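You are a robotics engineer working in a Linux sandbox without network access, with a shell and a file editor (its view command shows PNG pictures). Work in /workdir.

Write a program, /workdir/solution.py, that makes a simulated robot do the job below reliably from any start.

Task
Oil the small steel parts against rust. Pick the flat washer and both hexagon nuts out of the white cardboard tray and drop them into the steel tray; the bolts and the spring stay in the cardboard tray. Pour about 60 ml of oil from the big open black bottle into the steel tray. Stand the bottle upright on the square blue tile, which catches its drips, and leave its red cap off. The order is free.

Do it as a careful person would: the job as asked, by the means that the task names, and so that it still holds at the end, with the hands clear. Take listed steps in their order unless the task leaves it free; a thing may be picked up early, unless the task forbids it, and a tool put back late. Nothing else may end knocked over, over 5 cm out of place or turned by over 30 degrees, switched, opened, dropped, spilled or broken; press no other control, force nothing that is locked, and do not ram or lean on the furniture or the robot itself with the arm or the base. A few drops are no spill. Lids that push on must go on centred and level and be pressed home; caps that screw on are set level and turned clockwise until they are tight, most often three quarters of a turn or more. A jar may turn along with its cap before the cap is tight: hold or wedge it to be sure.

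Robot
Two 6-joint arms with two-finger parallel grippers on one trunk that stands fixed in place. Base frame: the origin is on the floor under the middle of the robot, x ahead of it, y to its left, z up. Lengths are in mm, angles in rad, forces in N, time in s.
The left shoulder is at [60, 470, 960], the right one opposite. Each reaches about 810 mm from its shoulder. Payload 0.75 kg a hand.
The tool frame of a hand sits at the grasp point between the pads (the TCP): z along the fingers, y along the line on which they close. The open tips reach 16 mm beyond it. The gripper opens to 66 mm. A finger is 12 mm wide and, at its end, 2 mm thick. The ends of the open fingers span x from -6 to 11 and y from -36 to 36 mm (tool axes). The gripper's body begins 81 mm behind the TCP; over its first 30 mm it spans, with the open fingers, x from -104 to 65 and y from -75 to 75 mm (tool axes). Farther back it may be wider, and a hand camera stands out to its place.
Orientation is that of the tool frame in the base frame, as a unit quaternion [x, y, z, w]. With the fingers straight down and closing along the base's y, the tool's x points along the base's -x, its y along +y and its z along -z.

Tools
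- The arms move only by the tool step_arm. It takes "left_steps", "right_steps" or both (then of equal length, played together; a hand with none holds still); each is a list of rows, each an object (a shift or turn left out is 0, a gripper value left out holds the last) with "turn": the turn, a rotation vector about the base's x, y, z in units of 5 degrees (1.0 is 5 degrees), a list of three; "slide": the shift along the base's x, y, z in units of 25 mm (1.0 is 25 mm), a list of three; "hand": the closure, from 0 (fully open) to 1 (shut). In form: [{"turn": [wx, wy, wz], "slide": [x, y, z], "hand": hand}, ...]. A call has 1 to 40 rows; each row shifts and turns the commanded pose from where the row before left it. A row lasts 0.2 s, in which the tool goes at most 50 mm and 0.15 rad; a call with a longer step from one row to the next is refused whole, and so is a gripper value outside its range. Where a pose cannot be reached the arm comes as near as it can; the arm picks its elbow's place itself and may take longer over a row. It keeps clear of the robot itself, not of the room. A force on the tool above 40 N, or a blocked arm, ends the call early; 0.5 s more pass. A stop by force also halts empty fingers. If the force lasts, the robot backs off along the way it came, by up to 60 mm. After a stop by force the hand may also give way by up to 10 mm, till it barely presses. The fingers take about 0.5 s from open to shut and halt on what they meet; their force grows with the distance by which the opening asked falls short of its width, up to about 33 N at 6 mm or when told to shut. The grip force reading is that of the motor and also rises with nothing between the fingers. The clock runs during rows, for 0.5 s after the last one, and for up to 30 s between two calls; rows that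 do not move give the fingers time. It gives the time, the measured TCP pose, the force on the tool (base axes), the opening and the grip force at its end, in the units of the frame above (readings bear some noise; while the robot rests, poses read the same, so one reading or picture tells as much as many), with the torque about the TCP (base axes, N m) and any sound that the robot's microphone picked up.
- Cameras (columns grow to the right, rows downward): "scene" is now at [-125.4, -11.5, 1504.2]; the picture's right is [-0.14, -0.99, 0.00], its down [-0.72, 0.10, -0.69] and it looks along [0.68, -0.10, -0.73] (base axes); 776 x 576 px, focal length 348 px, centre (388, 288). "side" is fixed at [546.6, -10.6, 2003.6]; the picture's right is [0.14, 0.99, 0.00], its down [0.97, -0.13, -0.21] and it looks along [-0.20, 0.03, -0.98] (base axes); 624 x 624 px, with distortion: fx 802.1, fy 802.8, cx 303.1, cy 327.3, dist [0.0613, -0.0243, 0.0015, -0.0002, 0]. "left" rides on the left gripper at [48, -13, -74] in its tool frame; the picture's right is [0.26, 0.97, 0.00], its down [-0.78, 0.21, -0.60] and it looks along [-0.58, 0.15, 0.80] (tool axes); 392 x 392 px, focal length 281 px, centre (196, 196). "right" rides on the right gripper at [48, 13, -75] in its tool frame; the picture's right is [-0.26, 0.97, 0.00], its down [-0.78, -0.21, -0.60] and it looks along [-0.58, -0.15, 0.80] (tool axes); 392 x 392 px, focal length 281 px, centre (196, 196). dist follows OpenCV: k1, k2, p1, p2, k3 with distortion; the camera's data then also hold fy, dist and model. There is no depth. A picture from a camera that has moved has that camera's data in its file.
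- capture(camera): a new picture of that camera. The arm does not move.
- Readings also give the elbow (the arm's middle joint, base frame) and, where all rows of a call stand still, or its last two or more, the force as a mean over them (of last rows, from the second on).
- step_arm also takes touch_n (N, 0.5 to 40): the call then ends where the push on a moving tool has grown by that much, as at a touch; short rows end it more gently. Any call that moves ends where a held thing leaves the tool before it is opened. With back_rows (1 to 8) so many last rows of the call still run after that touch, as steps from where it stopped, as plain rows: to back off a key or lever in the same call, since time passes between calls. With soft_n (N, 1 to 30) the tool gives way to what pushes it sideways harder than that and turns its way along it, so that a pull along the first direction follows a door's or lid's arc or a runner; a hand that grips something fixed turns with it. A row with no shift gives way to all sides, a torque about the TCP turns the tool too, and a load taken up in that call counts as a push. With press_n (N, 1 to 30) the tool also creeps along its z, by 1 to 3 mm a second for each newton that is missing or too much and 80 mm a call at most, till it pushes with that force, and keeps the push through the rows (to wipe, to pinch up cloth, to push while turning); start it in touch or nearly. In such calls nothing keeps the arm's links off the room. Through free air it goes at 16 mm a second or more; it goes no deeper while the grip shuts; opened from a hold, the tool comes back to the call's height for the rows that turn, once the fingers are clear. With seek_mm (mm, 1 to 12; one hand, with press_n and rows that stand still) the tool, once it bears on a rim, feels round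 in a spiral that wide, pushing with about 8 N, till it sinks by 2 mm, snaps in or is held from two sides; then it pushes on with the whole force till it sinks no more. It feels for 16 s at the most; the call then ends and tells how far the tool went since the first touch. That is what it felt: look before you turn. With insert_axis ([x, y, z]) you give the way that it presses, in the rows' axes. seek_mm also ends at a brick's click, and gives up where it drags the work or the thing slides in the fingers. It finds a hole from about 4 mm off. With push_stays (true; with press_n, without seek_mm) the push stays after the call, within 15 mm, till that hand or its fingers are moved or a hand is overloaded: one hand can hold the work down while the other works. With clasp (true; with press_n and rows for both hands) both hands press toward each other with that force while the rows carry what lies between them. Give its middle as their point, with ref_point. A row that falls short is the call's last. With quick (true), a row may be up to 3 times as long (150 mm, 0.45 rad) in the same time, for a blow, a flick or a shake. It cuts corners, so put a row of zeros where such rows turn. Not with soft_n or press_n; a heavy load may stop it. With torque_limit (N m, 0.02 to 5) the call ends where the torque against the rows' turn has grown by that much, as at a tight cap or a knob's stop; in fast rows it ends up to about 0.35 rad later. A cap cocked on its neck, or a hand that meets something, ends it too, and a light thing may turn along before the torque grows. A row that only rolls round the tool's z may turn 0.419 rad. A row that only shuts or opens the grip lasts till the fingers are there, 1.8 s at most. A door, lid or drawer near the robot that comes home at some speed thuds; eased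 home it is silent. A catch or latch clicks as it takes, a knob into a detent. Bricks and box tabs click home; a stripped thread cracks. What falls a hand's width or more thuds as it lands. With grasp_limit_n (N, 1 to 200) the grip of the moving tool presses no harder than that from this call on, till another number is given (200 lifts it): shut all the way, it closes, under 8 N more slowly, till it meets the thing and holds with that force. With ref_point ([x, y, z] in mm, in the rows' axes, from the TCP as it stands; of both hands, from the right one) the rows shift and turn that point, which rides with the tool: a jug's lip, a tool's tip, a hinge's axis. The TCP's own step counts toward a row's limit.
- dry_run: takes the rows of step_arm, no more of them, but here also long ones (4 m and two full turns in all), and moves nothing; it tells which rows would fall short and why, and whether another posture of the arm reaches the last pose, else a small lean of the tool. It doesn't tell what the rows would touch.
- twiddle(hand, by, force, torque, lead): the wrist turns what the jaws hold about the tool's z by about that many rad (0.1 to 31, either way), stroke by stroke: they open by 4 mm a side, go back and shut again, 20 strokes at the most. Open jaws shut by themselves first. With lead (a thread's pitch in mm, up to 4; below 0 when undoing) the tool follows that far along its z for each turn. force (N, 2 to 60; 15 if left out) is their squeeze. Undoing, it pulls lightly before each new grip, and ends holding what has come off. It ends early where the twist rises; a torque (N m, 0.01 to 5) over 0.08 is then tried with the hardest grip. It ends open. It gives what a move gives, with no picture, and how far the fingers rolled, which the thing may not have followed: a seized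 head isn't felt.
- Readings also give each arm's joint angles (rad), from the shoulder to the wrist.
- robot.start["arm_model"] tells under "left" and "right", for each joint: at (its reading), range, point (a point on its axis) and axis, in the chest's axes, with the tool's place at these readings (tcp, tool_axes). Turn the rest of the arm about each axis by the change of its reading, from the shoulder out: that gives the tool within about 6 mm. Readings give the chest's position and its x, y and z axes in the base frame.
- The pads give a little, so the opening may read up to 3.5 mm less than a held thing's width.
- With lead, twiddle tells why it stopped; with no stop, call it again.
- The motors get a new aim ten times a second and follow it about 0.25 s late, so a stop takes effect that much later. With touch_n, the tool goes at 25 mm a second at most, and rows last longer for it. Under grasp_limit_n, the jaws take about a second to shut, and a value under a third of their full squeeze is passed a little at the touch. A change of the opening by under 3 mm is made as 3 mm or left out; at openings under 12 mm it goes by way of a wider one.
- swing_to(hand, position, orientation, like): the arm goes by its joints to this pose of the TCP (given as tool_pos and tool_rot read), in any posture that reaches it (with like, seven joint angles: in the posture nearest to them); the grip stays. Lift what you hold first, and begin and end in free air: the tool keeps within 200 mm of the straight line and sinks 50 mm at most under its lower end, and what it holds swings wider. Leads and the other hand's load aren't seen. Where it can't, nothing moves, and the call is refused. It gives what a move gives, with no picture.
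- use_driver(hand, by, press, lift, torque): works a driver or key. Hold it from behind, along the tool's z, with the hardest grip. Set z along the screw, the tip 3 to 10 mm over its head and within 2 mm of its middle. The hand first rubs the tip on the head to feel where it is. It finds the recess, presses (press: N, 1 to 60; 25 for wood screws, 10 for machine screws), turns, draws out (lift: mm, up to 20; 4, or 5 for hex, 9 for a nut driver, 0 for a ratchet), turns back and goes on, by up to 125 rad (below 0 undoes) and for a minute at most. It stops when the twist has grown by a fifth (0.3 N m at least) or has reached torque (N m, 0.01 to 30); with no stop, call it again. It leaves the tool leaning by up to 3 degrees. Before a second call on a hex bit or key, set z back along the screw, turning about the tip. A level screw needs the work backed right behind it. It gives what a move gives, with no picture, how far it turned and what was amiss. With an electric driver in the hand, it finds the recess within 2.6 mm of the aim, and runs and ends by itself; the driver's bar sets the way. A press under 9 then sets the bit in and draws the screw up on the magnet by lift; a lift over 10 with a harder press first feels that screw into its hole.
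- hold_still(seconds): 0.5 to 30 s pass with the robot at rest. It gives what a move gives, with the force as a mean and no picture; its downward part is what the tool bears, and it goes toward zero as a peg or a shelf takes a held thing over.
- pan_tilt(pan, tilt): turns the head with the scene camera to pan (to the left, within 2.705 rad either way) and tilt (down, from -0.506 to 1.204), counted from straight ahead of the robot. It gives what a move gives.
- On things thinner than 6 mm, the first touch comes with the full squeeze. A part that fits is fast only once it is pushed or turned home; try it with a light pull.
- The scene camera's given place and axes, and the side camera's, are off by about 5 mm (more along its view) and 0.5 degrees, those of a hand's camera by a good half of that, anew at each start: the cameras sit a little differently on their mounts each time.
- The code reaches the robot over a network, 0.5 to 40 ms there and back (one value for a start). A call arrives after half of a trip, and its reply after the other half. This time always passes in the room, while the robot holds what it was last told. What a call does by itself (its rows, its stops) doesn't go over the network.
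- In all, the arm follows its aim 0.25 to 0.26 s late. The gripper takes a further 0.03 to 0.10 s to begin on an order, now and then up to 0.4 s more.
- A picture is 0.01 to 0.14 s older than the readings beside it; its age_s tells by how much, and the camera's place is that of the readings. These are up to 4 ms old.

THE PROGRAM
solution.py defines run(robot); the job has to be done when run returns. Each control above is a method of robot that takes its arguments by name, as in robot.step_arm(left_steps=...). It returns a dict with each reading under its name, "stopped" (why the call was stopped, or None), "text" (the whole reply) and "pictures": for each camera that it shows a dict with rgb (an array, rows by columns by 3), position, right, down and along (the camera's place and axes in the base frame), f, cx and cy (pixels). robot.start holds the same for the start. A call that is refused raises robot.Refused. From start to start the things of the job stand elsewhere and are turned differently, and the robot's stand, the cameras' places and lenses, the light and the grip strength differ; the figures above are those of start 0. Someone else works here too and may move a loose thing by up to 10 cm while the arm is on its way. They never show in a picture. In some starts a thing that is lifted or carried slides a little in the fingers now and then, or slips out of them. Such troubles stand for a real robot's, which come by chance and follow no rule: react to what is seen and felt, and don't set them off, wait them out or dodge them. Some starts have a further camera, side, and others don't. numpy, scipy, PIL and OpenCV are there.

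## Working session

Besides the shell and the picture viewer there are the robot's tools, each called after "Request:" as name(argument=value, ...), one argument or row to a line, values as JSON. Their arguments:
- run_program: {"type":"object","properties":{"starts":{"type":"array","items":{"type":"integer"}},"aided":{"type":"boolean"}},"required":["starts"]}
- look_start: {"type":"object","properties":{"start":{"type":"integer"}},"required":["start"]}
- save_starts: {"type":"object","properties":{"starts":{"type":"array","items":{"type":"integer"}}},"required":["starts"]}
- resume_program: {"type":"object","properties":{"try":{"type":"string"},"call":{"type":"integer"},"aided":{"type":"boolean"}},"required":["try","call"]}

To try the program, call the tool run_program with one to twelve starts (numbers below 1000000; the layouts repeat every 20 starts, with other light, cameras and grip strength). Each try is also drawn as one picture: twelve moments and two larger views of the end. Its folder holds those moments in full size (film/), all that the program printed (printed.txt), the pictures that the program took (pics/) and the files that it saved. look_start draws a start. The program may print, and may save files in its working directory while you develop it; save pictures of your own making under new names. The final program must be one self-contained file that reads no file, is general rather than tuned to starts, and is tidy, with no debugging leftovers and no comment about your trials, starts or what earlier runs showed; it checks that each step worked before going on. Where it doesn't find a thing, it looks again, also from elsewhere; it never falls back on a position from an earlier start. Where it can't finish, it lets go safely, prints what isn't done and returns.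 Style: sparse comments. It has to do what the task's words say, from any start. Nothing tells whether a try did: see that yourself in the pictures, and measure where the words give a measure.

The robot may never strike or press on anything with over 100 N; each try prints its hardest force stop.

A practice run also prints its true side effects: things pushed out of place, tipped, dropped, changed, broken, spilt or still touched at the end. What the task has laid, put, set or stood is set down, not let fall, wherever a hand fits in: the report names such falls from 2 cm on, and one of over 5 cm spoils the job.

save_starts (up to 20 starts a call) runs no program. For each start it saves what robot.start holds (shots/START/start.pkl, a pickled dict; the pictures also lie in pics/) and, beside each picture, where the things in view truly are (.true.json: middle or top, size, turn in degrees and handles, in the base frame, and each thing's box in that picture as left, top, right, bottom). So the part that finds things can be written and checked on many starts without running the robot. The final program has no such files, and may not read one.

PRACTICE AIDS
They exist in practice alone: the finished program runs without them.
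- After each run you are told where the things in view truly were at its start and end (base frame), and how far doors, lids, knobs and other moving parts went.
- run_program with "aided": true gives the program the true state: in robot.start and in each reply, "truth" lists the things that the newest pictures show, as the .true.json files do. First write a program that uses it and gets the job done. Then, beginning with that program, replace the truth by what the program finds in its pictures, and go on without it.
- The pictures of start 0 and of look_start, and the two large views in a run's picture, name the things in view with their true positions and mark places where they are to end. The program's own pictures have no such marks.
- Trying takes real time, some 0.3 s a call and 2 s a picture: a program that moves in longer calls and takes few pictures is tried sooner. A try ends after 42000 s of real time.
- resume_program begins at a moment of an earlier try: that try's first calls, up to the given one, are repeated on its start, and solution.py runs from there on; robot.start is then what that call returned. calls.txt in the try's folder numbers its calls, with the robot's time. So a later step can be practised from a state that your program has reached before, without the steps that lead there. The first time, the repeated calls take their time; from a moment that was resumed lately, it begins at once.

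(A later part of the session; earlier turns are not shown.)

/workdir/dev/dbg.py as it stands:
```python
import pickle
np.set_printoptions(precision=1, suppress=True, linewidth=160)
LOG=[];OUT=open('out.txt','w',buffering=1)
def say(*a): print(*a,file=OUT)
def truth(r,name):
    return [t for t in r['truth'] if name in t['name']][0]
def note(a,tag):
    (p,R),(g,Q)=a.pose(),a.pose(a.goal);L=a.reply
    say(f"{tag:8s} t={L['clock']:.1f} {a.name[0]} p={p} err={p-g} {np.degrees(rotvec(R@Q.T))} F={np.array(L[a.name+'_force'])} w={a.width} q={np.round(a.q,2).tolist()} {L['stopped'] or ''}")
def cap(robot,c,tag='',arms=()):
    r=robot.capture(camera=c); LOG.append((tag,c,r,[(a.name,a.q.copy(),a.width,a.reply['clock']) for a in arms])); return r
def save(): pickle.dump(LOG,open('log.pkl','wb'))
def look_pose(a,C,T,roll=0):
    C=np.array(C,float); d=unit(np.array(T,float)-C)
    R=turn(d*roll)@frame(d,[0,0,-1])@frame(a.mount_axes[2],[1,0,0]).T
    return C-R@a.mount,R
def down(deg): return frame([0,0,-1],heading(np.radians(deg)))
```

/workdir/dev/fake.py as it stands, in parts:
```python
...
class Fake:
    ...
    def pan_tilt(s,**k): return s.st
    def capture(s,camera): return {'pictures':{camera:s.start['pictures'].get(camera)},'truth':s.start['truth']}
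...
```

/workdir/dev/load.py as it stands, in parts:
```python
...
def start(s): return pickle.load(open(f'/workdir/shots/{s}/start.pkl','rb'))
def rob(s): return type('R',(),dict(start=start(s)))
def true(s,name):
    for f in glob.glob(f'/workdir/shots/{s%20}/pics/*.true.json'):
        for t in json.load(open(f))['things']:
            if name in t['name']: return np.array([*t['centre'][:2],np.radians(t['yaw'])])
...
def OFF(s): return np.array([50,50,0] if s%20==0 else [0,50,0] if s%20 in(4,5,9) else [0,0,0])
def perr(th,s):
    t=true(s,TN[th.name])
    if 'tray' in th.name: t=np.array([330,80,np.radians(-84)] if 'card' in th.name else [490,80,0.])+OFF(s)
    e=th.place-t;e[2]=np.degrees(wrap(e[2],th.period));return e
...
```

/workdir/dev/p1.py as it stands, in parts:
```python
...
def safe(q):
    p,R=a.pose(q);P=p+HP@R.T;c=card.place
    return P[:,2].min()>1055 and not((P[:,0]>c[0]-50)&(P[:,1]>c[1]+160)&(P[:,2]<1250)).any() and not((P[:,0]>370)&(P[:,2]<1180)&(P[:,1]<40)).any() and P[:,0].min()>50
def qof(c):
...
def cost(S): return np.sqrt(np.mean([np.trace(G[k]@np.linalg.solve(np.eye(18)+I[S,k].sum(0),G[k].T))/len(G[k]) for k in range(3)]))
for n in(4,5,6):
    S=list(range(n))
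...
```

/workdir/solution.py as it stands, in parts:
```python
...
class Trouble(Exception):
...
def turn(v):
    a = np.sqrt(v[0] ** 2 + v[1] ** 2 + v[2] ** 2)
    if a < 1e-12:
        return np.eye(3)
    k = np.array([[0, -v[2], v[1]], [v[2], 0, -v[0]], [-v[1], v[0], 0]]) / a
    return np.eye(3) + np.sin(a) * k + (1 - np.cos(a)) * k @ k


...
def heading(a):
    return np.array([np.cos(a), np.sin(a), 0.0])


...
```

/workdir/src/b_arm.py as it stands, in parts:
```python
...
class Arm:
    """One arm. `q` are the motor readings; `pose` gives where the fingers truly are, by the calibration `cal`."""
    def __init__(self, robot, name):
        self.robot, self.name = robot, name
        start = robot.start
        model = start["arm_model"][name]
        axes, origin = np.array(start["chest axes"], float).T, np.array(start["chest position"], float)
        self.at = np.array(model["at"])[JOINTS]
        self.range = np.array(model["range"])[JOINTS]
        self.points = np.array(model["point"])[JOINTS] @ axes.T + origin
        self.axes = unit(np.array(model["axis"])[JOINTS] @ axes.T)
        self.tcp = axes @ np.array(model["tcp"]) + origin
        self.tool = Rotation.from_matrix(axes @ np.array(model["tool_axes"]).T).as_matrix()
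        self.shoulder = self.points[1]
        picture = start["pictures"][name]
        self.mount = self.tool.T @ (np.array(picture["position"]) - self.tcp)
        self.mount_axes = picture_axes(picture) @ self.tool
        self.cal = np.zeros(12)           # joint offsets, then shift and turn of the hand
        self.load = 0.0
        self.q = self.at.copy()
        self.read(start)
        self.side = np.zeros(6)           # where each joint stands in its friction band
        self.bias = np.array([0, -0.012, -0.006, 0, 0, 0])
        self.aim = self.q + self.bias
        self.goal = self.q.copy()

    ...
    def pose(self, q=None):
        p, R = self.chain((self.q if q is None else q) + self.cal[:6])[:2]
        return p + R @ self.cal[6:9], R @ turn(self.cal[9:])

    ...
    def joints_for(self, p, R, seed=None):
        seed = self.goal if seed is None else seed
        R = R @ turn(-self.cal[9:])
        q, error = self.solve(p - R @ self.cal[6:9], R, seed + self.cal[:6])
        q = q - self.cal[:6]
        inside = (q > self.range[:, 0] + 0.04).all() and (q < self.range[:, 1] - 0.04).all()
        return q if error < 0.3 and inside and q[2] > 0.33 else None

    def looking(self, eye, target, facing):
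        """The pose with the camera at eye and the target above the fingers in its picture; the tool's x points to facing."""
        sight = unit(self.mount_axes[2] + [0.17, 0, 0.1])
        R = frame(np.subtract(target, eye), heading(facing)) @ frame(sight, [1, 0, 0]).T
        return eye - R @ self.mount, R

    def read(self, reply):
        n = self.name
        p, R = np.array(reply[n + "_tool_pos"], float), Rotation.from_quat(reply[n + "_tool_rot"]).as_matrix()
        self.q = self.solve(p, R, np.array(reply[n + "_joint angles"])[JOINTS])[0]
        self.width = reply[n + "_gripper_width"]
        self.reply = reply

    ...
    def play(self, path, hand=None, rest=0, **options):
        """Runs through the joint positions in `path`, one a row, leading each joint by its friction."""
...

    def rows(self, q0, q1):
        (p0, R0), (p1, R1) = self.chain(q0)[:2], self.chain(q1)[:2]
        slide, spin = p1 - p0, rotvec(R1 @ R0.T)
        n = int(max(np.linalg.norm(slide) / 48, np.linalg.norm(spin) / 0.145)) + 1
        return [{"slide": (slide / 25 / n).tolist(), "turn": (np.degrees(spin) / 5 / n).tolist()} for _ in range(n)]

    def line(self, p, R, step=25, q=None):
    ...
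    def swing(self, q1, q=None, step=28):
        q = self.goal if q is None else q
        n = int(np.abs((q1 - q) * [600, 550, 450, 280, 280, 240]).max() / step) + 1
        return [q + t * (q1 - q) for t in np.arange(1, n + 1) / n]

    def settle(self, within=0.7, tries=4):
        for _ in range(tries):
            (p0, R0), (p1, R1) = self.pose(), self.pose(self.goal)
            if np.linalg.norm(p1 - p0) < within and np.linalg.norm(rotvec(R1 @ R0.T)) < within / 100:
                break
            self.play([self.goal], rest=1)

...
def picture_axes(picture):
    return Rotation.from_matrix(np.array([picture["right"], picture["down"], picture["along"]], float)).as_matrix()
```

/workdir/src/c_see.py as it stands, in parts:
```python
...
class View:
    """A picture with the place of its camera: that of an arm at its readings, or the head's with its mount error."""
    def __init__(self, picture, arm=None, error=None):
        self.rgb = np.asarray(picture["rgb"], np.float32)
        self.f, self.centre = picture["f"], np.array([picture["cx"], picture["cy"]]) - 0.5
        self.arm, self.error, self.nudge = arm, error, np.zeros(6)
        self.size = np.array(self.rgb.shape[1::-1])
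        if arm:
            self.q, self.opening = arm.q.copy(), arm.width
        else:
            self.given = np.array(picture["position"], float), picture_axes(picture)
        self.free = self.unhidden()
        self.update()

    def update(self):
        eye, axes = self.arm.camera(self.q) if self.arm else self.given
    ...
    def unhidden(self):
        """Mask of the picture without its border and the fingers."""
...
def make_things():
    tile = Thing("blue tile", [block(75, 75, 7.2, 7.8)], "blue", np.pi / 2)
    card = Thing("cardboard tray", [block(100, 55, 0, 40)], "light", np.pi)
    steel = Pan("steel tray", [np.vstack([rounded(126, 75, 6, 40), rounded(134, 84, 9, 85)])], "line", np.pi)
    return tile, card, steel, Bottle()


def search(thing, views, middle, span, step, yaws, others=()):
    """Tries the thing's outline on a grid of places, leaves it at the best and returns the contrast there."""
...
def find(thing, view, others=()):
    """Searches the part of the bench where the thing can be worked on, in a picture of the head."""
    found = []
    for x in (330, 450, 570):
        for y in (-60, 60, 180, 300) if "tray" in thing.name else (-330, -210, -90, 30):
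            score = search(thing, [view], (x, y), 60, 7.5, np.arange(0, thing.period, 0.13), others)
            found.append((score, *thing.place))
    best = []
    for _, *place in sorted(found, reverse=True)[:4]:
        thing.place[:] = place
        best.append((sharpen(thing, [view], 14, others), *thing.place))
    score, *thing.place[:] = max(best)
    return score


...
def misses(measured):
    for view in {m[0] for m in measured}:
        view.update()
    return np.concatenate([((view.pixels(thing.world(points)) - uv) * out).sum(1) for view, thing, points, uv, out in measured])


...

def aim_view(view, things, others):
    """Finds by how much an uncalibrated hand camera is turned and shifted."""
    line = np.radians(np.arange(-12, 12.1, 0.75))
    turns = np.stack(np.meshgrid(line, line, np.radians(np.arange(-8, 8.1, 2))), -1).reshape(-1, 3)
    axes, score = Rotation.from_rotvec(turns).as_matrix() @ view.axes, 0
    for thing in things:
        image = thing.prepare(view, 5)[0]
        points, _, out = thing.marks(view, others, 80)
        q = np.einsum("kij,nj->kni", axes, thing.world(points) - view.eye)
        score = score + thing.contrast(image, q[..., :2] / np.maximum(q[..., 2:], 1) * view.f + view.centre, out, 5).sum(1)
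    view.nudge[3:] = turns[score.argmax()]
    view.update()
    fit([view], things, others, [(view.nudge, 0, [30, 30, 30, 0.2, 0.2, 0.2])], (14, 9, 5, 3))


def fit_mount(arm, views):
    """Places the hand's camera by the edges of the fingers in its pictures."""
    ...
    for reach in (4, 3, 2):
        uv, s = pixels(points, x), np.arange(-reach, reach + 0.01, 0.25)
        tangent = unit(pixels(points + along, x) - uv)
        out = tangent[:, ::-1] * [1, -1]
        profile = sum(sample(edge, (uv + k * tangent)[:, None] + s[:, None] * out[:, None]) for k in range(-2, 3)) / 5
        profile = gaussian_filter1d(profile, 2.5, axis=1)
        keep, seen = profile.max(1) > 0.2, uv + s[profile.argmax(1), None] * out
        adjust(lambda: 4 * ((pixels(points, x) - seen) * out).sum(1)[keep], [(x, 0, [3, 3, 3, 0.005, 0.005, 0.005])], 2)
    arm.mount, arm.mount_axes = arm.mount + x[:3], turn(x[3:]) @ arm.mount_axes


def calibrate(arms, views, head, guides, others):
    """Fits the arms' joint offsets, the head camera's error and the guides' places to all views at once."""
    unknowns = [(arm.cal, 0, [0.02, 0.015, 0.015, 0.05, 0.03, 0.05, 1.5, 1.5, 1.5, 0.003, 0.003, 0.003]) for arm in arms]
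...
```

```bash
cd /workdir && python3 - <<'E'
s=open('src/c_see.py').read()
s=s.replace('''            score = search(thing, [view], (x, y), 60, 7.5, np.arange(0, thing.period, 0.13), others)
            found.append((score, *thing.place))
    best = []
    for _, *place in sorted(found, reverse=True)[:4]:''','''            for yaws in np.array_split(np.arange(0, thing.period, 0.11), 3):
                found.append((search(thing, [view], (x, y), 60, 6, yaws, others), *thing.place))
    best = []
    for _, *place in sorted(found, reverse=True)[:10]:''')
open('src/c_see.py','w').write(s)
E
cat > dev/t1.py <<'E'
exec(open('/workdir/dev/load.py').read())
for s in map(int,sys.argv[1:]):
    v=View(start(s)['pictures']['scene'],error=np.zeros(6));T=make_things();t0=time.time();o=f'{s:3d} '
    for th in T:
        sc=find(th,v);e=perr(th,s)
        if th is T[0]: e0=e*[1,1,0]
        o+=f'| {sc:.2f} {(e-e0).round(0)} '
    print(o,round(time.time()-t0))
E
export OMP_NUM_THREADS=1; (python3 dev/t1.py $(seq 0 19) > /tmp/a.txt &); python3 dev/t1.py 21 22 24 28 29 31 33 34 35 36 39 40 41 48 51 53 54 55 56 59; sleep 8; cat /tmp/a.txt
```

```text
 21 | 0.37 [0. 0. 0.] | 0.30 [ 3. -1. -0.] | 0.13 [ 0. -3. -0.] | 0.32 [4. 0. 1.]  12
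 22 | 0.36 [0. 0. 0.] | 0.29 [ 2. -2. -0.] | 0.11 [ 0. -2.  0.] | 0.33 [-3.  2. -0.]  11
 24 | 0.36 [ 0.  0. -1.] | 0.30 [ 6. -1. -1.] | 0.17 [ 5. -3. -0.] | 0.30 [-1. -2.  1.]  11
 28 | 0.33 [0. 0. 0.] | 0.29 [-2. -0.  1.] | 0.11 [-4.  2.  1.] | 0.32 [ 2.  1. -5.]  11
 29 | 0.37 [ 0.  0. -1.] | 0.30 [ 5. -2. -0.] | 0.15 [ 2. -2.  1.] | 0.29 [4. 0. 4.]  11
 31 | 0.37 [0. 0. 0.] | 0.27 [16. -2. -3.] | 0.11 [-3. -1.  1.] | 0.26 [-0.  1.  4.]  11
 33 | 0.37 [ 0.  0. -0.] | 0.31 [ 3. -3.  1.] | 0.17 [-0. -3.  0.] | 0.34 [-3.  0.  0.]  11
 34 | 0.35 [0. 0. 1.] | 0.29 [ 1. -0.  0.] | 0.17 [-2. -0.  0.] | 0.31 [ 0.  2. -1.]  11
 35 | 0.32 [0. 0. 1.] | 0.27 [ 3.  2. -1.] | 0.17 [4. 2. 1.] | 0.31 [ 5. -0.  1.]  11
 36 | 0.36 [ 0.  0. -1.] | 0.30 [ 8. -2. -0.] | 0.18 [ 6. -4. -0.] | 0.29 [ 1. -3. -3.]  11
 39 | 0.31 [ 0.  0. -1.] | 0.26 [ 4.  2. -0.] | 0.09 [9. 3. 2.] | 0.31 [ 7. -4. -0.]  11
 40 | 0.36 [ 0.  0. -0.] | 0.30 [ 5. -2. -1.] | 0.11 [ 2. -4. -1.] | 0.29 [-1. -4. -5.]  12
 41 | 0.37 [0. 0. 1.] | 0.29 [ 2. -4.  1.] | 0.15 [-5. -2.  1.] | 0.35 [4. 2. 4.]  12
 48 | 0.36 [ 0.  0. -0.] | 0.31 [ 4. -0. -1.] | 0.17 [ 2. -0.  0.] | 0.32 [ 1.  0. -2.]  11
 51 | 0.36 [0. 0. 0.] | 0.30 [ 5.  1. -0.] | 0.19 [ 4. -0.  0.] | 0.28 [ 4. -1.  1.]  12
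 53 | 0.36 [ 0.  0. -0.] | 0.29 [ 2. -2. -1.] | 0.15 [ 1. -3. -0.] | 0.30 [0. 1. 3.]  12
 54 | 0.32 [0. 0. 0.] | 0.26 [ 2.  4. -0.] | 0.10 [10.  8.  2.] | 0.32 [8. 2. 0.]  13
 55 | 0.36 [0. 0. 0.] | 0.29 [ 3. -3.  0.] | 0.13 [-2. -2.  0.] | 0.32 [-1.  4.  0.]  13
 56 | 0.37 [ 0.  0. -0.] | 0.29 [ 4. -5.  1.] | 0.12 [-1. -5. -1.] | 0.29 [-1. -3. -4.]  13
 59 | 0.36 [ 0.  0. -0.] | 0.30 [ 3. -1. -0.] | 0.17 [ 2. -1. -0.] | 0.32 [1. 0. 1.]  13
  0 | 0.37 [0. 0. 0.] | 0.31 [ 5. -1. -1.] | 0.14 [ 1. -2.  0.] | 0.30 [-1. -1. -2.]  11
  1 | 0.34 [0. 0. 1.] | 0.27 [1. 2. 0.] | 0.14 [2. 4. 1.] | 0.32 [7. 1. 2.]  11
  2 | 0.37 [ 0.  0. -0.] | 0.29 [ 4. -2. -1.] | 0.15 [ 0. -4.  0.] | 0.33 [-3.  1. -1.]  11
  3 | 0.33 [ 0.  0. -0.] | 0.30 [ 2.  2. -0.] | 0.19 [3. 4. 1.] | 0.32 [ 4.  2. -6.]  11
  4 | 0.38 [ 0.  0. -0.] | 0.30 [ 1. -2. -0.] | 0.13 [-2. -1.  1.] | 0.31 [ 1.  1. -0.]  11
  5 | 0.35 [0. 0. 1.] | 0.30 [-0.  4.  1.] | 0.13 [1. 7. 3.] | 0.34 [6. 0. 2.]  11
  6 | 0.35 [ 0.  0. -0.] | 0.29 [1. 3. 0.] | 0.12 [2. 4. 1.] | 0.28 [ 3.  2. -1.]  11
  7 | 0.36 [0. 0. 1.] | 0.31 [ 3. -0.  0.] | 0.16 [2. 0. 0.] | 0.34 [ 1.  0. -2.]  12
  8 | 0.31 [ 0.  0. -0.] | 0.24 [ 2.  4. -1.] | 0.12 [4. 6. 2.] | 0.32 [ 6. -1. -6.]  12
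  9 | 0.36 [ 0.  0. -0.] | 0.30 [ 2.  3. -0.] | 0.13 [3. 6. 2.] | 0.30 [8. 4. 7.]  11
 10 | 0.33 [0. 0. 0.] | 0.30 [ 2.  3. -0.] | 0.17 [2. 3. 0.] | 0.31 [ 3.  1. -3.]  12
 11 | 0.37 [0. 0. 1.] | 0.30 [ 2. -5.  1.] | 0.09 [-2. -4. -1.] | 0.26 [-3.  0.  6.]  12
 12 | 0.38 [ 0.  0. -0.] | 0.29 [ 3. -2. -0.] | 0.12 [-2. -2.  0.] | 0.33 [-6.  1.  1.]  12
 13 | 0.36 [ 0.  0. -0.] | 0.29 [ 3. -2.  1.] | 0.13 [-0. -3.  0.] | 0.30 [-3.  1.  1.]  12
 14 | 0.38 [0. 0. 1.] | 0.31 [ 4. -4.  1.] | 0.11 [ 1. -4. -0.] | 0.33 [ 0. -1. -4.]  12
 15 | 0.36 [0. 0. 0.] | 0.32 [2. 0. 0.] | 0.17 [1. 1. 1.] | 0.33 [ 3.  2. -0.]  12
 16 | 0.33 [ 0.  0. -0.] | 0.31 [ 3.  3. -1.] | 0.09 [3. 5. 2.] | 0.29 [ 7. -1. -3.]  13
 17 | 0.34 [0. 0. 0.] | 0.30 [ 2. -0.  0.] | 0.19 [ 2. -0.  0.] | 0.32 [ 4. -2. -2.]  13
 18 | 0.38 [ 0.  0. -1.] | 0.32 [ 4. -2. -0.] | 0.19 [ 2. -2.  0.] | 0.33 [-0. -0. -0.]  13
 19 | 0.38 [ 0.  0. -0.] | 0.30 [ 5. -4.  0.] | 0.12 [ 0. -4.  1.] | 0.33 [-5.  0.  2.]  12
```

```bash
cd /workdir && cat > src/f_job.py <<'E'
# ---------------------------------------------------------------- the job

HOME = np.array([0.0, -0.45, 1.33, 0.0, 2.05, 0.0])
PARKED = {"left": 0.6, "right": 0.0}      # waist angles that leave the head a free view
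SURE = {"blue tile": 0.2, "cardboard tray": 0.17, "steel tray": 0.06, "oil bottle": 0.2}
# Camera places (from the thing looked at) and headings in degrees that tell an arm's joint offsets apart.
SIGHTS = {
    "left": [(-200, 140, 300, 190), (-170, 190, 230, 110), (-190, 0, 260, 100), (-10, 110, 250, 100), (-10, 40, 270, 190)],
    "right": [(-180, -150, 270, 180), (-100, -150, 230, 250), (-90, -30, 250, 300), (-150, 160, 250, 140), (-10, -20, 370, 160)],
}


class Bench:
    """The robot and what it knows of the things on the bench."""

    def __init__(self, robot):
        self.robot = robot
        self.left, self.right = Arm(robot, "left"), Arm(robot, "right")
        self.things = self.tile, self.card, self.steel, self.bottle = make_things()
        self.head_error = np.zeros(6)

    def head(self):
        return View(self.robot.capture(camera="scene")["pictures"]["scene"], error=self.head_error)

    def shot(self, arm):
        return View(self.robot.capture(camera=arm.name)["pictures"][arm.name], arm)

    def park(self, arm):
        raised = np.r_[arm.goal[0], HOME[1:]]
        arm.follow(arm.swing(raised) + arm.swing(np.r_[PARKED[arm.name], HOME[1:]], raised))

    def locate(self, things):
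        """Finds the things with the head, turning it where one does not show; returns the last view."""
        pan, tilt = self.robot.start["head pan, tilt"]
        for k, (left, down) in enumerate([(0, 0), (0.25, 0.1), (-0.25, 0.1), (0, -0.15)]):
            if k:
                self.robot.pan_tilt(pan=pan + left, tilt=min(tilt + down, 1.2))
            view = self.head()
            things = [thing for thing in things if find(thing, view) < SURE[thing.name]]
            if not things:
                return view
        raise Trouble(f"the {things[0].name} is not to be seen")

    def survey(self):
        """Finds the things, and calibrates both arms and all cameras on the tile and the cardboard tray."""
        guides = self.tile, self.card
        for _ in range(3):
            for arm in self.left, self.right:
                self.park(arm)
            self.locate(self.things)
            views = self.sights(self.right, self.tile, self.card) + self.sights(self.left, self.card, self.tile)
            met = calibrate([self.left, self.right], views, self.head(), guides, self.things)
            say('met', met.T.round(2).tolist())
            if met.max(1).min() > 0.5:
                return
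        raise Trouble("the cameras do not agree")

    def sights(self, arm, near, far):
        views = []
        for *offset, facing in SIGHTS[arm.name]:
            q = arm.joints_for(*arm.looking(near.at + offset, 0.8 * near.at + 0.2 * far.at, np.radians(facing)), HOME)
            if q is not None:
                arm.follow(arm.swing(q), hand=66, rest=1)
                views.append(self.shot(arm))
        if len(views) < 3:
            raise Trouble(f"the {near.name} is out of reach")
        self.park(arm)
        fit_mount(arm, views)
        for view in views:
            view.update()
            aim_view(view, (near, far), self.things)
        return views

E
python3 - <<'E'
s=open('/workdir/src/b_arm.py').read()
s=s.replace('''    def rows(self, q0, q1):''','''    def follow(self, path, hand=None, rest=0):
        """A move through free air, where nothing should stop the arm."""
        if not self.play(path, hand, rest):
            raise Trouble(f"the {self.name} arm was stopped: {self.reply['stopped']}")

    def rows(self, q0, q1):''')
s=s.replace('''        self.mount = self.tool.T @ (np.array(picture["position"]) - self.tcp)
        self.mount_axes = picture_axes(picture) @ self.tool
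''','''        self.mount = self.tool.T @ (np.array(picture["position"]) - self.tcp)
        self.mount_axes = picture_axes(picture) @ self.tool
''')
open('/workdir/src/b_arm.py','w').write(s)
s=open('/workdir/src/c_see.py').read()
s=s.replace('''        self.free = self.unhidden()
        self.update()

    def update(self):''','''        self.free = self.unhidden()
        self.update()

    def update(self):''')
s=s.replace('''    arm.mount, arm.mount_axes = arm.mount + x[:3], turn(x[3:]) @ arm.mount_axes
''','''    arm.mount, arm.mount_axes = arm.mount + x[:3], turn(x[3:]) @ arm.mount_axes
    for view in views:
        view.free = view.unhidden()
        view.update()
''')
open('/workdir/src/c_see.py','w').write(s)
s=open('/workdir/src/f_job.py').read()
s=s.replace("            view.update()\n            aim_view","            aim_view")
open('/workdir/src/f_job.py','w').write(s)
E
cat >> dev/dbg.py <<'E'
VIEWS=[]
_shot,_head=Bench.shot,Bench.head
def _keep(self,v,tag):
    VIEWS.append(dict(tag=TAG[0],cam=tag,rgb=np.uint8(v.rgb),f=v.f,centre=v.centre,q=getattr(v,'q',None),opening=getattr(v,'opening',None),given=getattr(v,'given',None),clock=max(self.left.reply['clock'],self.right.reply['clock']),places=[t.place.copy() for t in self.things],qs=(self.left.q.copy(),self.right.q.copy())));return v
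TAG=['']
Bench.shot=lambda self,arm:_keep(self,_shot(self,arm),arm.name)
Bench.head=lambda self:_keep(self,_head(self),'scene')
def dump(b):
    arms={a.name:{k:v for k,v in a.__dict__.items() if k!='robot'} for a in(b.left,b.right)}
    pickle.dump(dict(views=VIEWS,arms=arms,places=[t.place for t in b.things],head_error=b.head_error,log=LOG),open('log.pkl','wb'))
def report(b):
    for a in(b.left,b.right): say(a.name,np.degrees(a.cal[:6]),a.cal[6:9],np.degrees(a.cal[9:]),a.mount)
    say(b.head_error[:3],np.degrees(b.head_error[3:]),[np.r_[t.place[:2],np.degrees(t.place[2])] for t in b.things])
E
cat > dev/e7.py <<'E'
def run(robot):
    b=Bench(robot);l,r=b.left,b.right
    try:
        b.survey();report(b);note(l,'done')
        TAG[0]='tray'
        c=b.card.at
        for k,(off,tg) in enumerate((([-30,30,215],[-15,10,0]),([-30,65,165],[-15,45,0]),([-30,-25,165],[-15,-40,0]))):
            l.follow(l.swing(l.joints_for(*l.looking(c+off,c+tg,np.radians(170)))),rest=1);l.settle();note(l,'tray');b.shot(l)
        TAG[0]='steel'
        l.follow(l.line(*l.looking(c+[-30,30,290],c,np.radians(170))))
        l.follow(l.line(*l.looking(c+[40,60,290],b.steel.at+[-30,0,44],np.radians(150))),rest=1);note(l,'steel');b.shot(l)
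        l.follow(l.line(*l.looking(c+[-30,30,290],c,np.radians(170))))
        b.park(l)
        TAG[0]='bottle'
        B=b.bottle.at;rad=np.arctan2(*(B-r.shoulder)[1::-1])
        for d,z,da in((230,330,.3),(230,240,0)):
            r.follow(r.swing(r.joints_for(*r.looking(B-d*heading(rad+da)+[0,0,z],B+[0,0,140],rad+np.pi))),rest=1);note(r,'bot');b.shot(r)
        b.head()
    except Trouble as e: say('TROUBLE',e)
    finally: dump(b)
E
cat > dev/mk.sh <<'E'
#!/bin/bash
cd /workdir; cat src/[a-f]_*.py dev/dbg.py "$@" > solution.py; python3 -m pyflakes solution.py 2>/dev/null | head; python3 -c "import ast;ast.parse(open('solution.py').read())"
E
chmod +x dev/mk.sh; dev/mk.sh dev/e7.py
cat > dev/p2.py <<'E'
exec(open('/workdir/dev/load.py').read());exec(open('/workdir/src/f_job.py').read())
HP=np.array([[x,y,z] for x in(-104,65) for y in(-75,75) for z in(-81,-140)]+[[0,36,16],[0,-36,16]])
for s in range(20):
    b=Bench(rob(s));b.tile.place[:]=true(s,'wall tile');b.card.place[:]=np.array([330,80,np.radians(-84)])+OFF(s);b.bottle.place[:]=true(s,'motor oil');o=f'{s} '
    for a,near,far in((b.right,b.tile,b.card),(b.left,b.card,b.tile)):
        Q=[a.goal,np.r_[a.goal[0],HOME[1:]],np.r_[PARKED[a.name],HOME[1:]]]
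        for *offset,facing in SIGHTS[a.name]:
            q=a.joints_for(*a.looking(near.at+offset,.8*near.at+.2*far.at,np.radians(facing)),HOME)
            if q is not None: Q.append(q)
        Q+=[np.r_[Q[-1][0],HOME[1:]],Q[2]]
        P=np.vstack([a.pose(q)[0]+HP@a.pose(q)[1].T for q0,q1 in zip(Q[1:],Q[2:]) for q in a.swing(q1,q0)])
        box=lambda c,h:np.linalg.norm(np.maximum(np.abs(P-c)-h,0),axis=1).min()
        o+=f'| n={len(Q)-5} z {P[:,2].min():.0f} case {box(np.array([450,350,1052])+OFF(s),[130,55,142]):.0f} bot {box(b.bottle.at+[0,0,105],[50,50,105]):.0f} q6 {min(q[4] for q in Q):.2f} q7 {max(abs(q[5]) for q in Q):.2f}'
    print(o)
E
python3 dev/p2.py
```

```text
0 | n=5 z 1055 case 280 bot 88 q6 1.17 q7 1.87| n=5 z 1061 case 28 bot 121 q6 1.20 q7 0.86
1 | n=5 z 1055 case 269 bot 83 q6 1.33 q7 1.95| n=5 z 1061 case 26 bot 162 q6 1.01 q7 1.05
2 | n=5 z 1055 case 288 bot 83 q6 1.36 q7 2.02| n=5 z 1061 case 25 bot 132 q6 1.01 q7 1.04
3 | n=5 z 1054 case 292 bot 79 q6 1.41 q7 1.92| n=5 z 1061 case 26 bot 110 q6 0.99 q7 1.04
4 | n=5 z 1055 case 312 bot 94 q6 1.30 q7 1.97| n=5 z 1061 case 27 bot 195 q6 1.14 q7 1.04
5 | n=5 z 1056 case 286 bot 88 q6 1.13 q7 1.99| n=5 z 1061 case 27 bot 108 q6 1.15 q7 0.86
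6 | n=5 z 1054 case 322 bot 96 q6 1.43 q7 1.97| n=5 z 1061 case 24 bot 194 q6 0.99 q7 1.03
7 | n=5 z 1055 case 250 bot 105 q6 1.22 q7 1.96| n=5 z 1061 case 26 bot 188 q6 1.02 q7 1.06
8 | n=5 z 1054 case 275 bot 78 q6 1.39 q7 1.90| n=5 z 1061 case 27 bot 146 q6 1.00 q7 1.06
9 | n=5 z 1056 case 312 bot 86 q6 1.27 q7 2.00| n=5 z 1061 case 27 bot 110 q6 1.14 q7 0.86
10 | n=5 z 1054 case 352 bot 85 q6 1.47 q7 1.97| n=5 z 1062 case 23 bot 106 q6 0.98 q7 1.04
11 | n=5 z 1055 case 285 bot 82 q6 1.38 q7 1.97| n=5 z 1061 case 26 bot 85 q6 1.01 q7 1.05
12 | n=5 z 1054 case 338 bot 138 q6 1.45 q7 1.99| n=5 z 1061 case 24 bot 200 q6 0.99 q7 1.04
13 | n=5 z 1055 case 266 bot 120 q6 1.28 q7 1.97| n=5 z 1060 case 25 bot 205 q6 1.01 q7 1.05
14 | n=5 z 1053 case 355 bot 101 q6 1.45 q7 1.88| n=5 z 1062 case 24 bot 207 q6 0.97 q7 1.02
15 | n=5 z 1055 case 234 bot 74 q6 1.17 q7 1.94| n=5 z 1060 case 25 bot 174 q6 1.02 q7 1.07
16 | n=5 z 1054 case 327 bot 90 q6 1.44 q7 1.97| n=5 z 1061 case 24 bot 206 q6 0.99 q7 1.02
17 | n=5 z 1054 case 294 bot 77 q6 1.41 q7 1.92| n=5 z 1061 case 26 bot 148 q6 0.99 q7 1.04
18 | n=5 z 1055 case 259 bot 93 q6 1.24 q7 1.97| n=5 z 1060 case 25 bot 120 q6 1.02 q7 1.06
19 | n=5 z 1055 case 308 bot 91 q6 1.40 q7 1.99| n=5 z 1061 case 25 bot 169 q6 1.00 q7 1.03
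```

```bash
cd /workdir && cat >> dev/p2.py <<'E'
    if s in(0,1,4):
        for q0,q1 in zip(Q,Q[1:]):
            P=np.vstack([a.pose(q)[0]+HP@a.pose(q)[1].T for q in a.swing(q1,q0)]);print('    ',q1,a.pose(q1)[0],round(box(np.array([450,350,1052])+OFF(s),[130,55,142])))
E
python3 dev/p2.py | grep -v '^[0-9]'
```

```text
     [ 0.86 -0.45  1.33  0.    2.05  0.  ] [ 188.85  321.58 1251.96] 115
     [ 0.6  -0.45  1.33  0.    2.05  0.  ] [ 222.21  358.98 1251.96] 132
     [ 0.56 -0.6   2.01  0.62  1.2   0.66] [ 233.68  234.61 1149.42] 38
     [ 0.8  -0.53  2.01  0.07  1.2  -0.54] [ 249.74  254.66 1095.78] 28
     [ 1.32  0.24  1.18 -0.45  1.83 -0.11] [ 241.27  103.55 1103.1 ] 73
     [ 0.61  0.29  1.1   0.29  1.81 -0.73] [ 375.22  182.03 1093.55] 63
     [0.52 0.33 1.14 0.66 1.7  0.73] [ 385.15  144.85 1096.68] 41
     [ 0.52 -0.45  1.33  0.    2.05  0.  ] [ 230.85  372.79 1251.96] 44
     [ 0.6  -0.45  1.33  0.    2.05  0.  ] [ 222.21  358.98 1251.96] 129
     [-0.   -0.45  1.33  0.    2.05  0.  ] [ 256.46  470.22 1251.89] 39
     [ 0.6  -0.45  1.33  0.    2.05  0.  ] [ 222.16  359.02 1251.89] 78
     [ 0.96 -0.6   2.02  0.37  1.01  1.05] [ 184.62  184.6  1149.09] 26
     [ 1.15 -0.48  1.98 -0.11  1.2  -0.17] [ 200.59  204.43 1095.29] 28
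     [ 1.45  0.41  0.92 -0.45  1.97 -0.03] [ 192.25   53.82 1102.68] 76
     [ 0.78  0.26  1.14  0.28  1.75 -0.58] [ 325.98  131.83 1092.71] 64
     [0.67 0.28 1.22 0.65 1.58 0.84] [ 336.13   94.97 1095.97] 41
     [ 0.67 -0.45  1.33  0.    2.05  0.  ] [ 213.56  347.41 1251.89] 42
     [ 0.6  -0.45  1.33  0.    2.05  0.  ] [ 222.16  359.02 1251.89] 86
     [ 1.04 -0.45  1.33  0.    2.05  0.  ] [ 159.82  300.76 1251.81] 133
     [ 0.6  -0.45  1.33  0.    2.05  0.  ] [ 222.16  359.06 1251.81] 86
     [ 0.74 -0.73  2.09  0.53  1.14  0.85] [ 183.96  233.14 1149.69] 27
     [ 1.01 -0.64  2.08 -0.02  1.23 -0.32] [ 199.69  253.49 1096.31] 28
     [ 1.44  0.19  1.24 -0.43  1.85  0.  ] [ 191.48  101.59 1103.29] 75
     [ 0.68  0.13  1.32  0.3   1.72 -0.69] [ 325.62  180.32 1094.31] 62
     [0.57 0.17 1.38 0.68 1.59 0.72] [ 335.78  142.51 1096.92] 41
     [ 0.57 -0.45  1.33  0.    2.05  0.  ] [ 225.02  363.36 1251.81] 45
     [ 0.6  -0.45  1.33  0.    2.05  0.  ] [ 222.16  359.06 1251.81] 86
```

```bash
cd /workdir && python3 - <<'E'
s=open('dev/p1.py').read()
s=s.replace("not((P[:,0]>c[0]-50)&(P[:,1]>c[1]+160)&(P[:,2]<1250)).any()","np.linalg.norm(np.maximum(np.abs(P-[c[0]+120,c[1]+270,1052])-[130,55,142],0),axis=1).min()>75")
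s=s.replace("for n in(4,5,6)","for n in(4,5)")
open('dev/p1.py','w').write(s)
E
export OMP_NUM_THREADS=1; (timeout 500 python3 dev/p1.py left 1 > /tmp/l.txt 2>&1 &) ; timeout 500 python3 dev/p1.py left 2; sleep 5; cat /tmp/l.txt
```

```text
4 0.42841972041708803
   [-30.  90. 280. 100.] [ 0.89  0.33  0.94  0.13  1.94 -0.47]
   [-150.  140.  240.   80.] [ 1.34 -0.22  1.78 -0.43  1.38 -0.38]
   [-30.  60. 360. 180.] [0.7  0.34 0.76 0.58 1.97 0.93]
   [-170.  -40.  230.  170.] [ 1.28  0.29  1.14 -0.17  1.62  1.06]
5 0.39806850492794027
   [-30.  90. 280. 100.] [ 0.89  0.33  0.94  0.13  1.94 -0.47]
   [-170.  170.  220.  110.] [ 1.22 -0.39  1.95 -0.21  1.21 -0.07]
   [-170.   50.  240.  110.] [ 1.35  0.14  1.34 -0.34  1.66  0.09]
   [-30.  60. 360. 180.] [0.7  0.34 0.76 0.58 1.97 0.93]
   [-20. -60. 280. 240.] [0.95 0.33 1.01 0.19 1.51 2.03]
0.32606385635895113
4 0.4401710131795942
   [-50.  90. 250.  90.] [ 0.99  0.2   1.22 -0.01  1.68 -0.59]
   [-180.   20.  260.  110.] [ 1.39  0.31  1.06 -0.36  1.89  0.09]
   [-40.  70. 370. 180.] [0.69 0.28 0.82 0.58 1.95 0.92]
   [-190.   10.  250.  200.] [ 1.3  -0.18  1.75 -0.19  1.02  1.71]
5 0.40385730024812794
   [-50.  90. 250.  90.] [ 0.99  0.2   1.22 -0.01  1.68 -0.59]
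   [-180.   90.  260.   90.] [ 1.43 -0.    1.48 -0.44  1.65 -0.16]
   [-150.  -40.  250.  140.] [ 1.26  0.6   0.59 -0.2   2.09  0.49]
   [-40.  70. 370. 180.] [0.69 0.28 0.82 0.58 1.95 0.92]
   [-190.   10.  250.  200.] [ 1.3  -0.18  1.75 -0.19  1.02  1.71]
0.3256413985856464
```

```bash
cd /workdir && python3 - <<'E'
s=open('src/f_job.py').read()
import re
s=re.sub(r'"left": \[\(.*\],','"left": [(-180, 90, 260, 90), (-170, -40, 230, 170), (-20, -60, 280, 240), (-50, 90, 250, 90), (-40, 60, 360, 170)],',s)
s=s.replace('"left": 0.6','"left": 0.8')
open('src/f_job.py','w').write(s)
E
python3 dev/p2.py | head -32; dev/mk.sh dev/e7.py
```

```text
0 | n=5 z 1055 case 280 bot 88 q6 1.17 q7 1.87| n=5 z 1058 case 75 bot 127 q6 1.46 q7 1.86
     [ 0.86 -0.45  1.33  0.    2.05  0.  ] [ 188.85  321.58 1251.96] 115
     [ 0.8  -0.45  1.33  0.    2.05  0.  ] [ 196.93  328.99 1251.96] 151
     [ 1.25 -0.15  1.64 -0.41  1.51 -0.33] [ 242.37  172.32 1108.89] 119
     [ 1.12  0.14  1.35 -0.12  1.46  0.92] [ 271.86   84.78 1077.15] 144
     [0.78 0.29 1.1  0.29 1.47 1.86] [ 371.47   84.53 1103.62] 89
     [ 0.8   0.15  1.28  0.05  1.63 -0.79] [ 343.6   166.19 1091.27] 83
     [0.57 0.42 0.62 0.6  2.11 0.69] [ 361.63  163.23 1188.64] 75
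     [ 0.57 -0.45  1.33  0.    2.05  0.  ] [ 225.95  364.64 1251.96] 85
     [ 0.8  -0.45  1.33  0.    2.05  0.  ] [ 196.93  328.99 1251.96] 132
1 | n=5 z 1055 case 269 bot 83 q6 1.33 q7 1.95| n=5 z 1058 case 62 bot 166 q6 1.43 q7 2.01
     [-0.   -0.45  1.33  0.    2.05  0.  ] [ 256.46  470.22 1251.89] 39
     [ 0.8  -0.45  1.33  0.    2.05  0.  ] [ 196.9   329.04 1251.89] 78
     [ 1.43 -0.02  1.5  -0.44  1.6  -0.16] [ 193.36  122.39 1108.35] 66
     [ 1.28  0.25  1.2  -0.15  1.52  1.07] [ 222.89   35.05 1077.01] 144
     [0.94 0.3  1.07 0.23 1.43 2.01] [ 322.53   34.98 1103.02] 89
     [ 0.98  0.18  1.25  0.02  1.64 -0.61] [ 294.51  116.15 1090.46] 83
     [0.73 0.36 0.72 0.57 2.   0.8 ] [ 312.41  113.25 1187.97] 72
     [ 0.73 -0.45  1.33  0.    2.05  0.  ] [ 206.53  339.08 1251.89] 62
     [ 0.8  -0.45  1.33  0.    2.05  0.  ] [ 196.9   329.04 1251.89] 100
2 | n=5 z 1055 case 288 bot 83 q6 1.36 q7 2.02| n=5 z 1057 case 62 bot 139 q6 1.43 q7 2.01
3 | n=5 z 1054 case 292 bot 79 q6 1.41 q7 1.92| n=5 z 1058 case 61 bot 118 q6 1.39 q7 2.00
4 | n=5 z 1055 case 312 bot 94 q6 1.30 q7 1.97| n=5 z 1057 case 62 bot 195 q6 1.35 q7 1.91
     [ 1.04 -0.45  1.33  0.    2.05  0.  ] [ 159.82  300.76 1251.81] 133
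     [ 0.8  -0.45  1.33  0.    2.05  0.  ] [ 196.91  329.07 1251.81] 104
     [ 1.41 -0.2   1.68 -0.43  1.56 -0.18] [ 192.38  170.73 1109.3 ] 85
     [ 1.23  0.06  1.46 -0.13  1.41  1.04] [ 222.48   82.59 1077.16] 144
     [0.86 0.14 1.31 0.28 1.35 1.91] [ 322.27   82.17 1102.77] 89
     [ 0.89  0.02  1.44  0.05  1.58 -0.7 ] [ 293.86  164.41 1091.99] 82
     [0.63 0.2  0.97 0.58 1.96 0.66] [ 312.07  161.43 1188.73] 71
     [ 0.63 -0.45  1.33  0.    2.05  0.  ] [ 218.8   354.29 1251.81] 62
     [ 0.8  -0.45  1.33  0.    2.05  0.  ] [ 196.91  329.07 1251.81] 92
```

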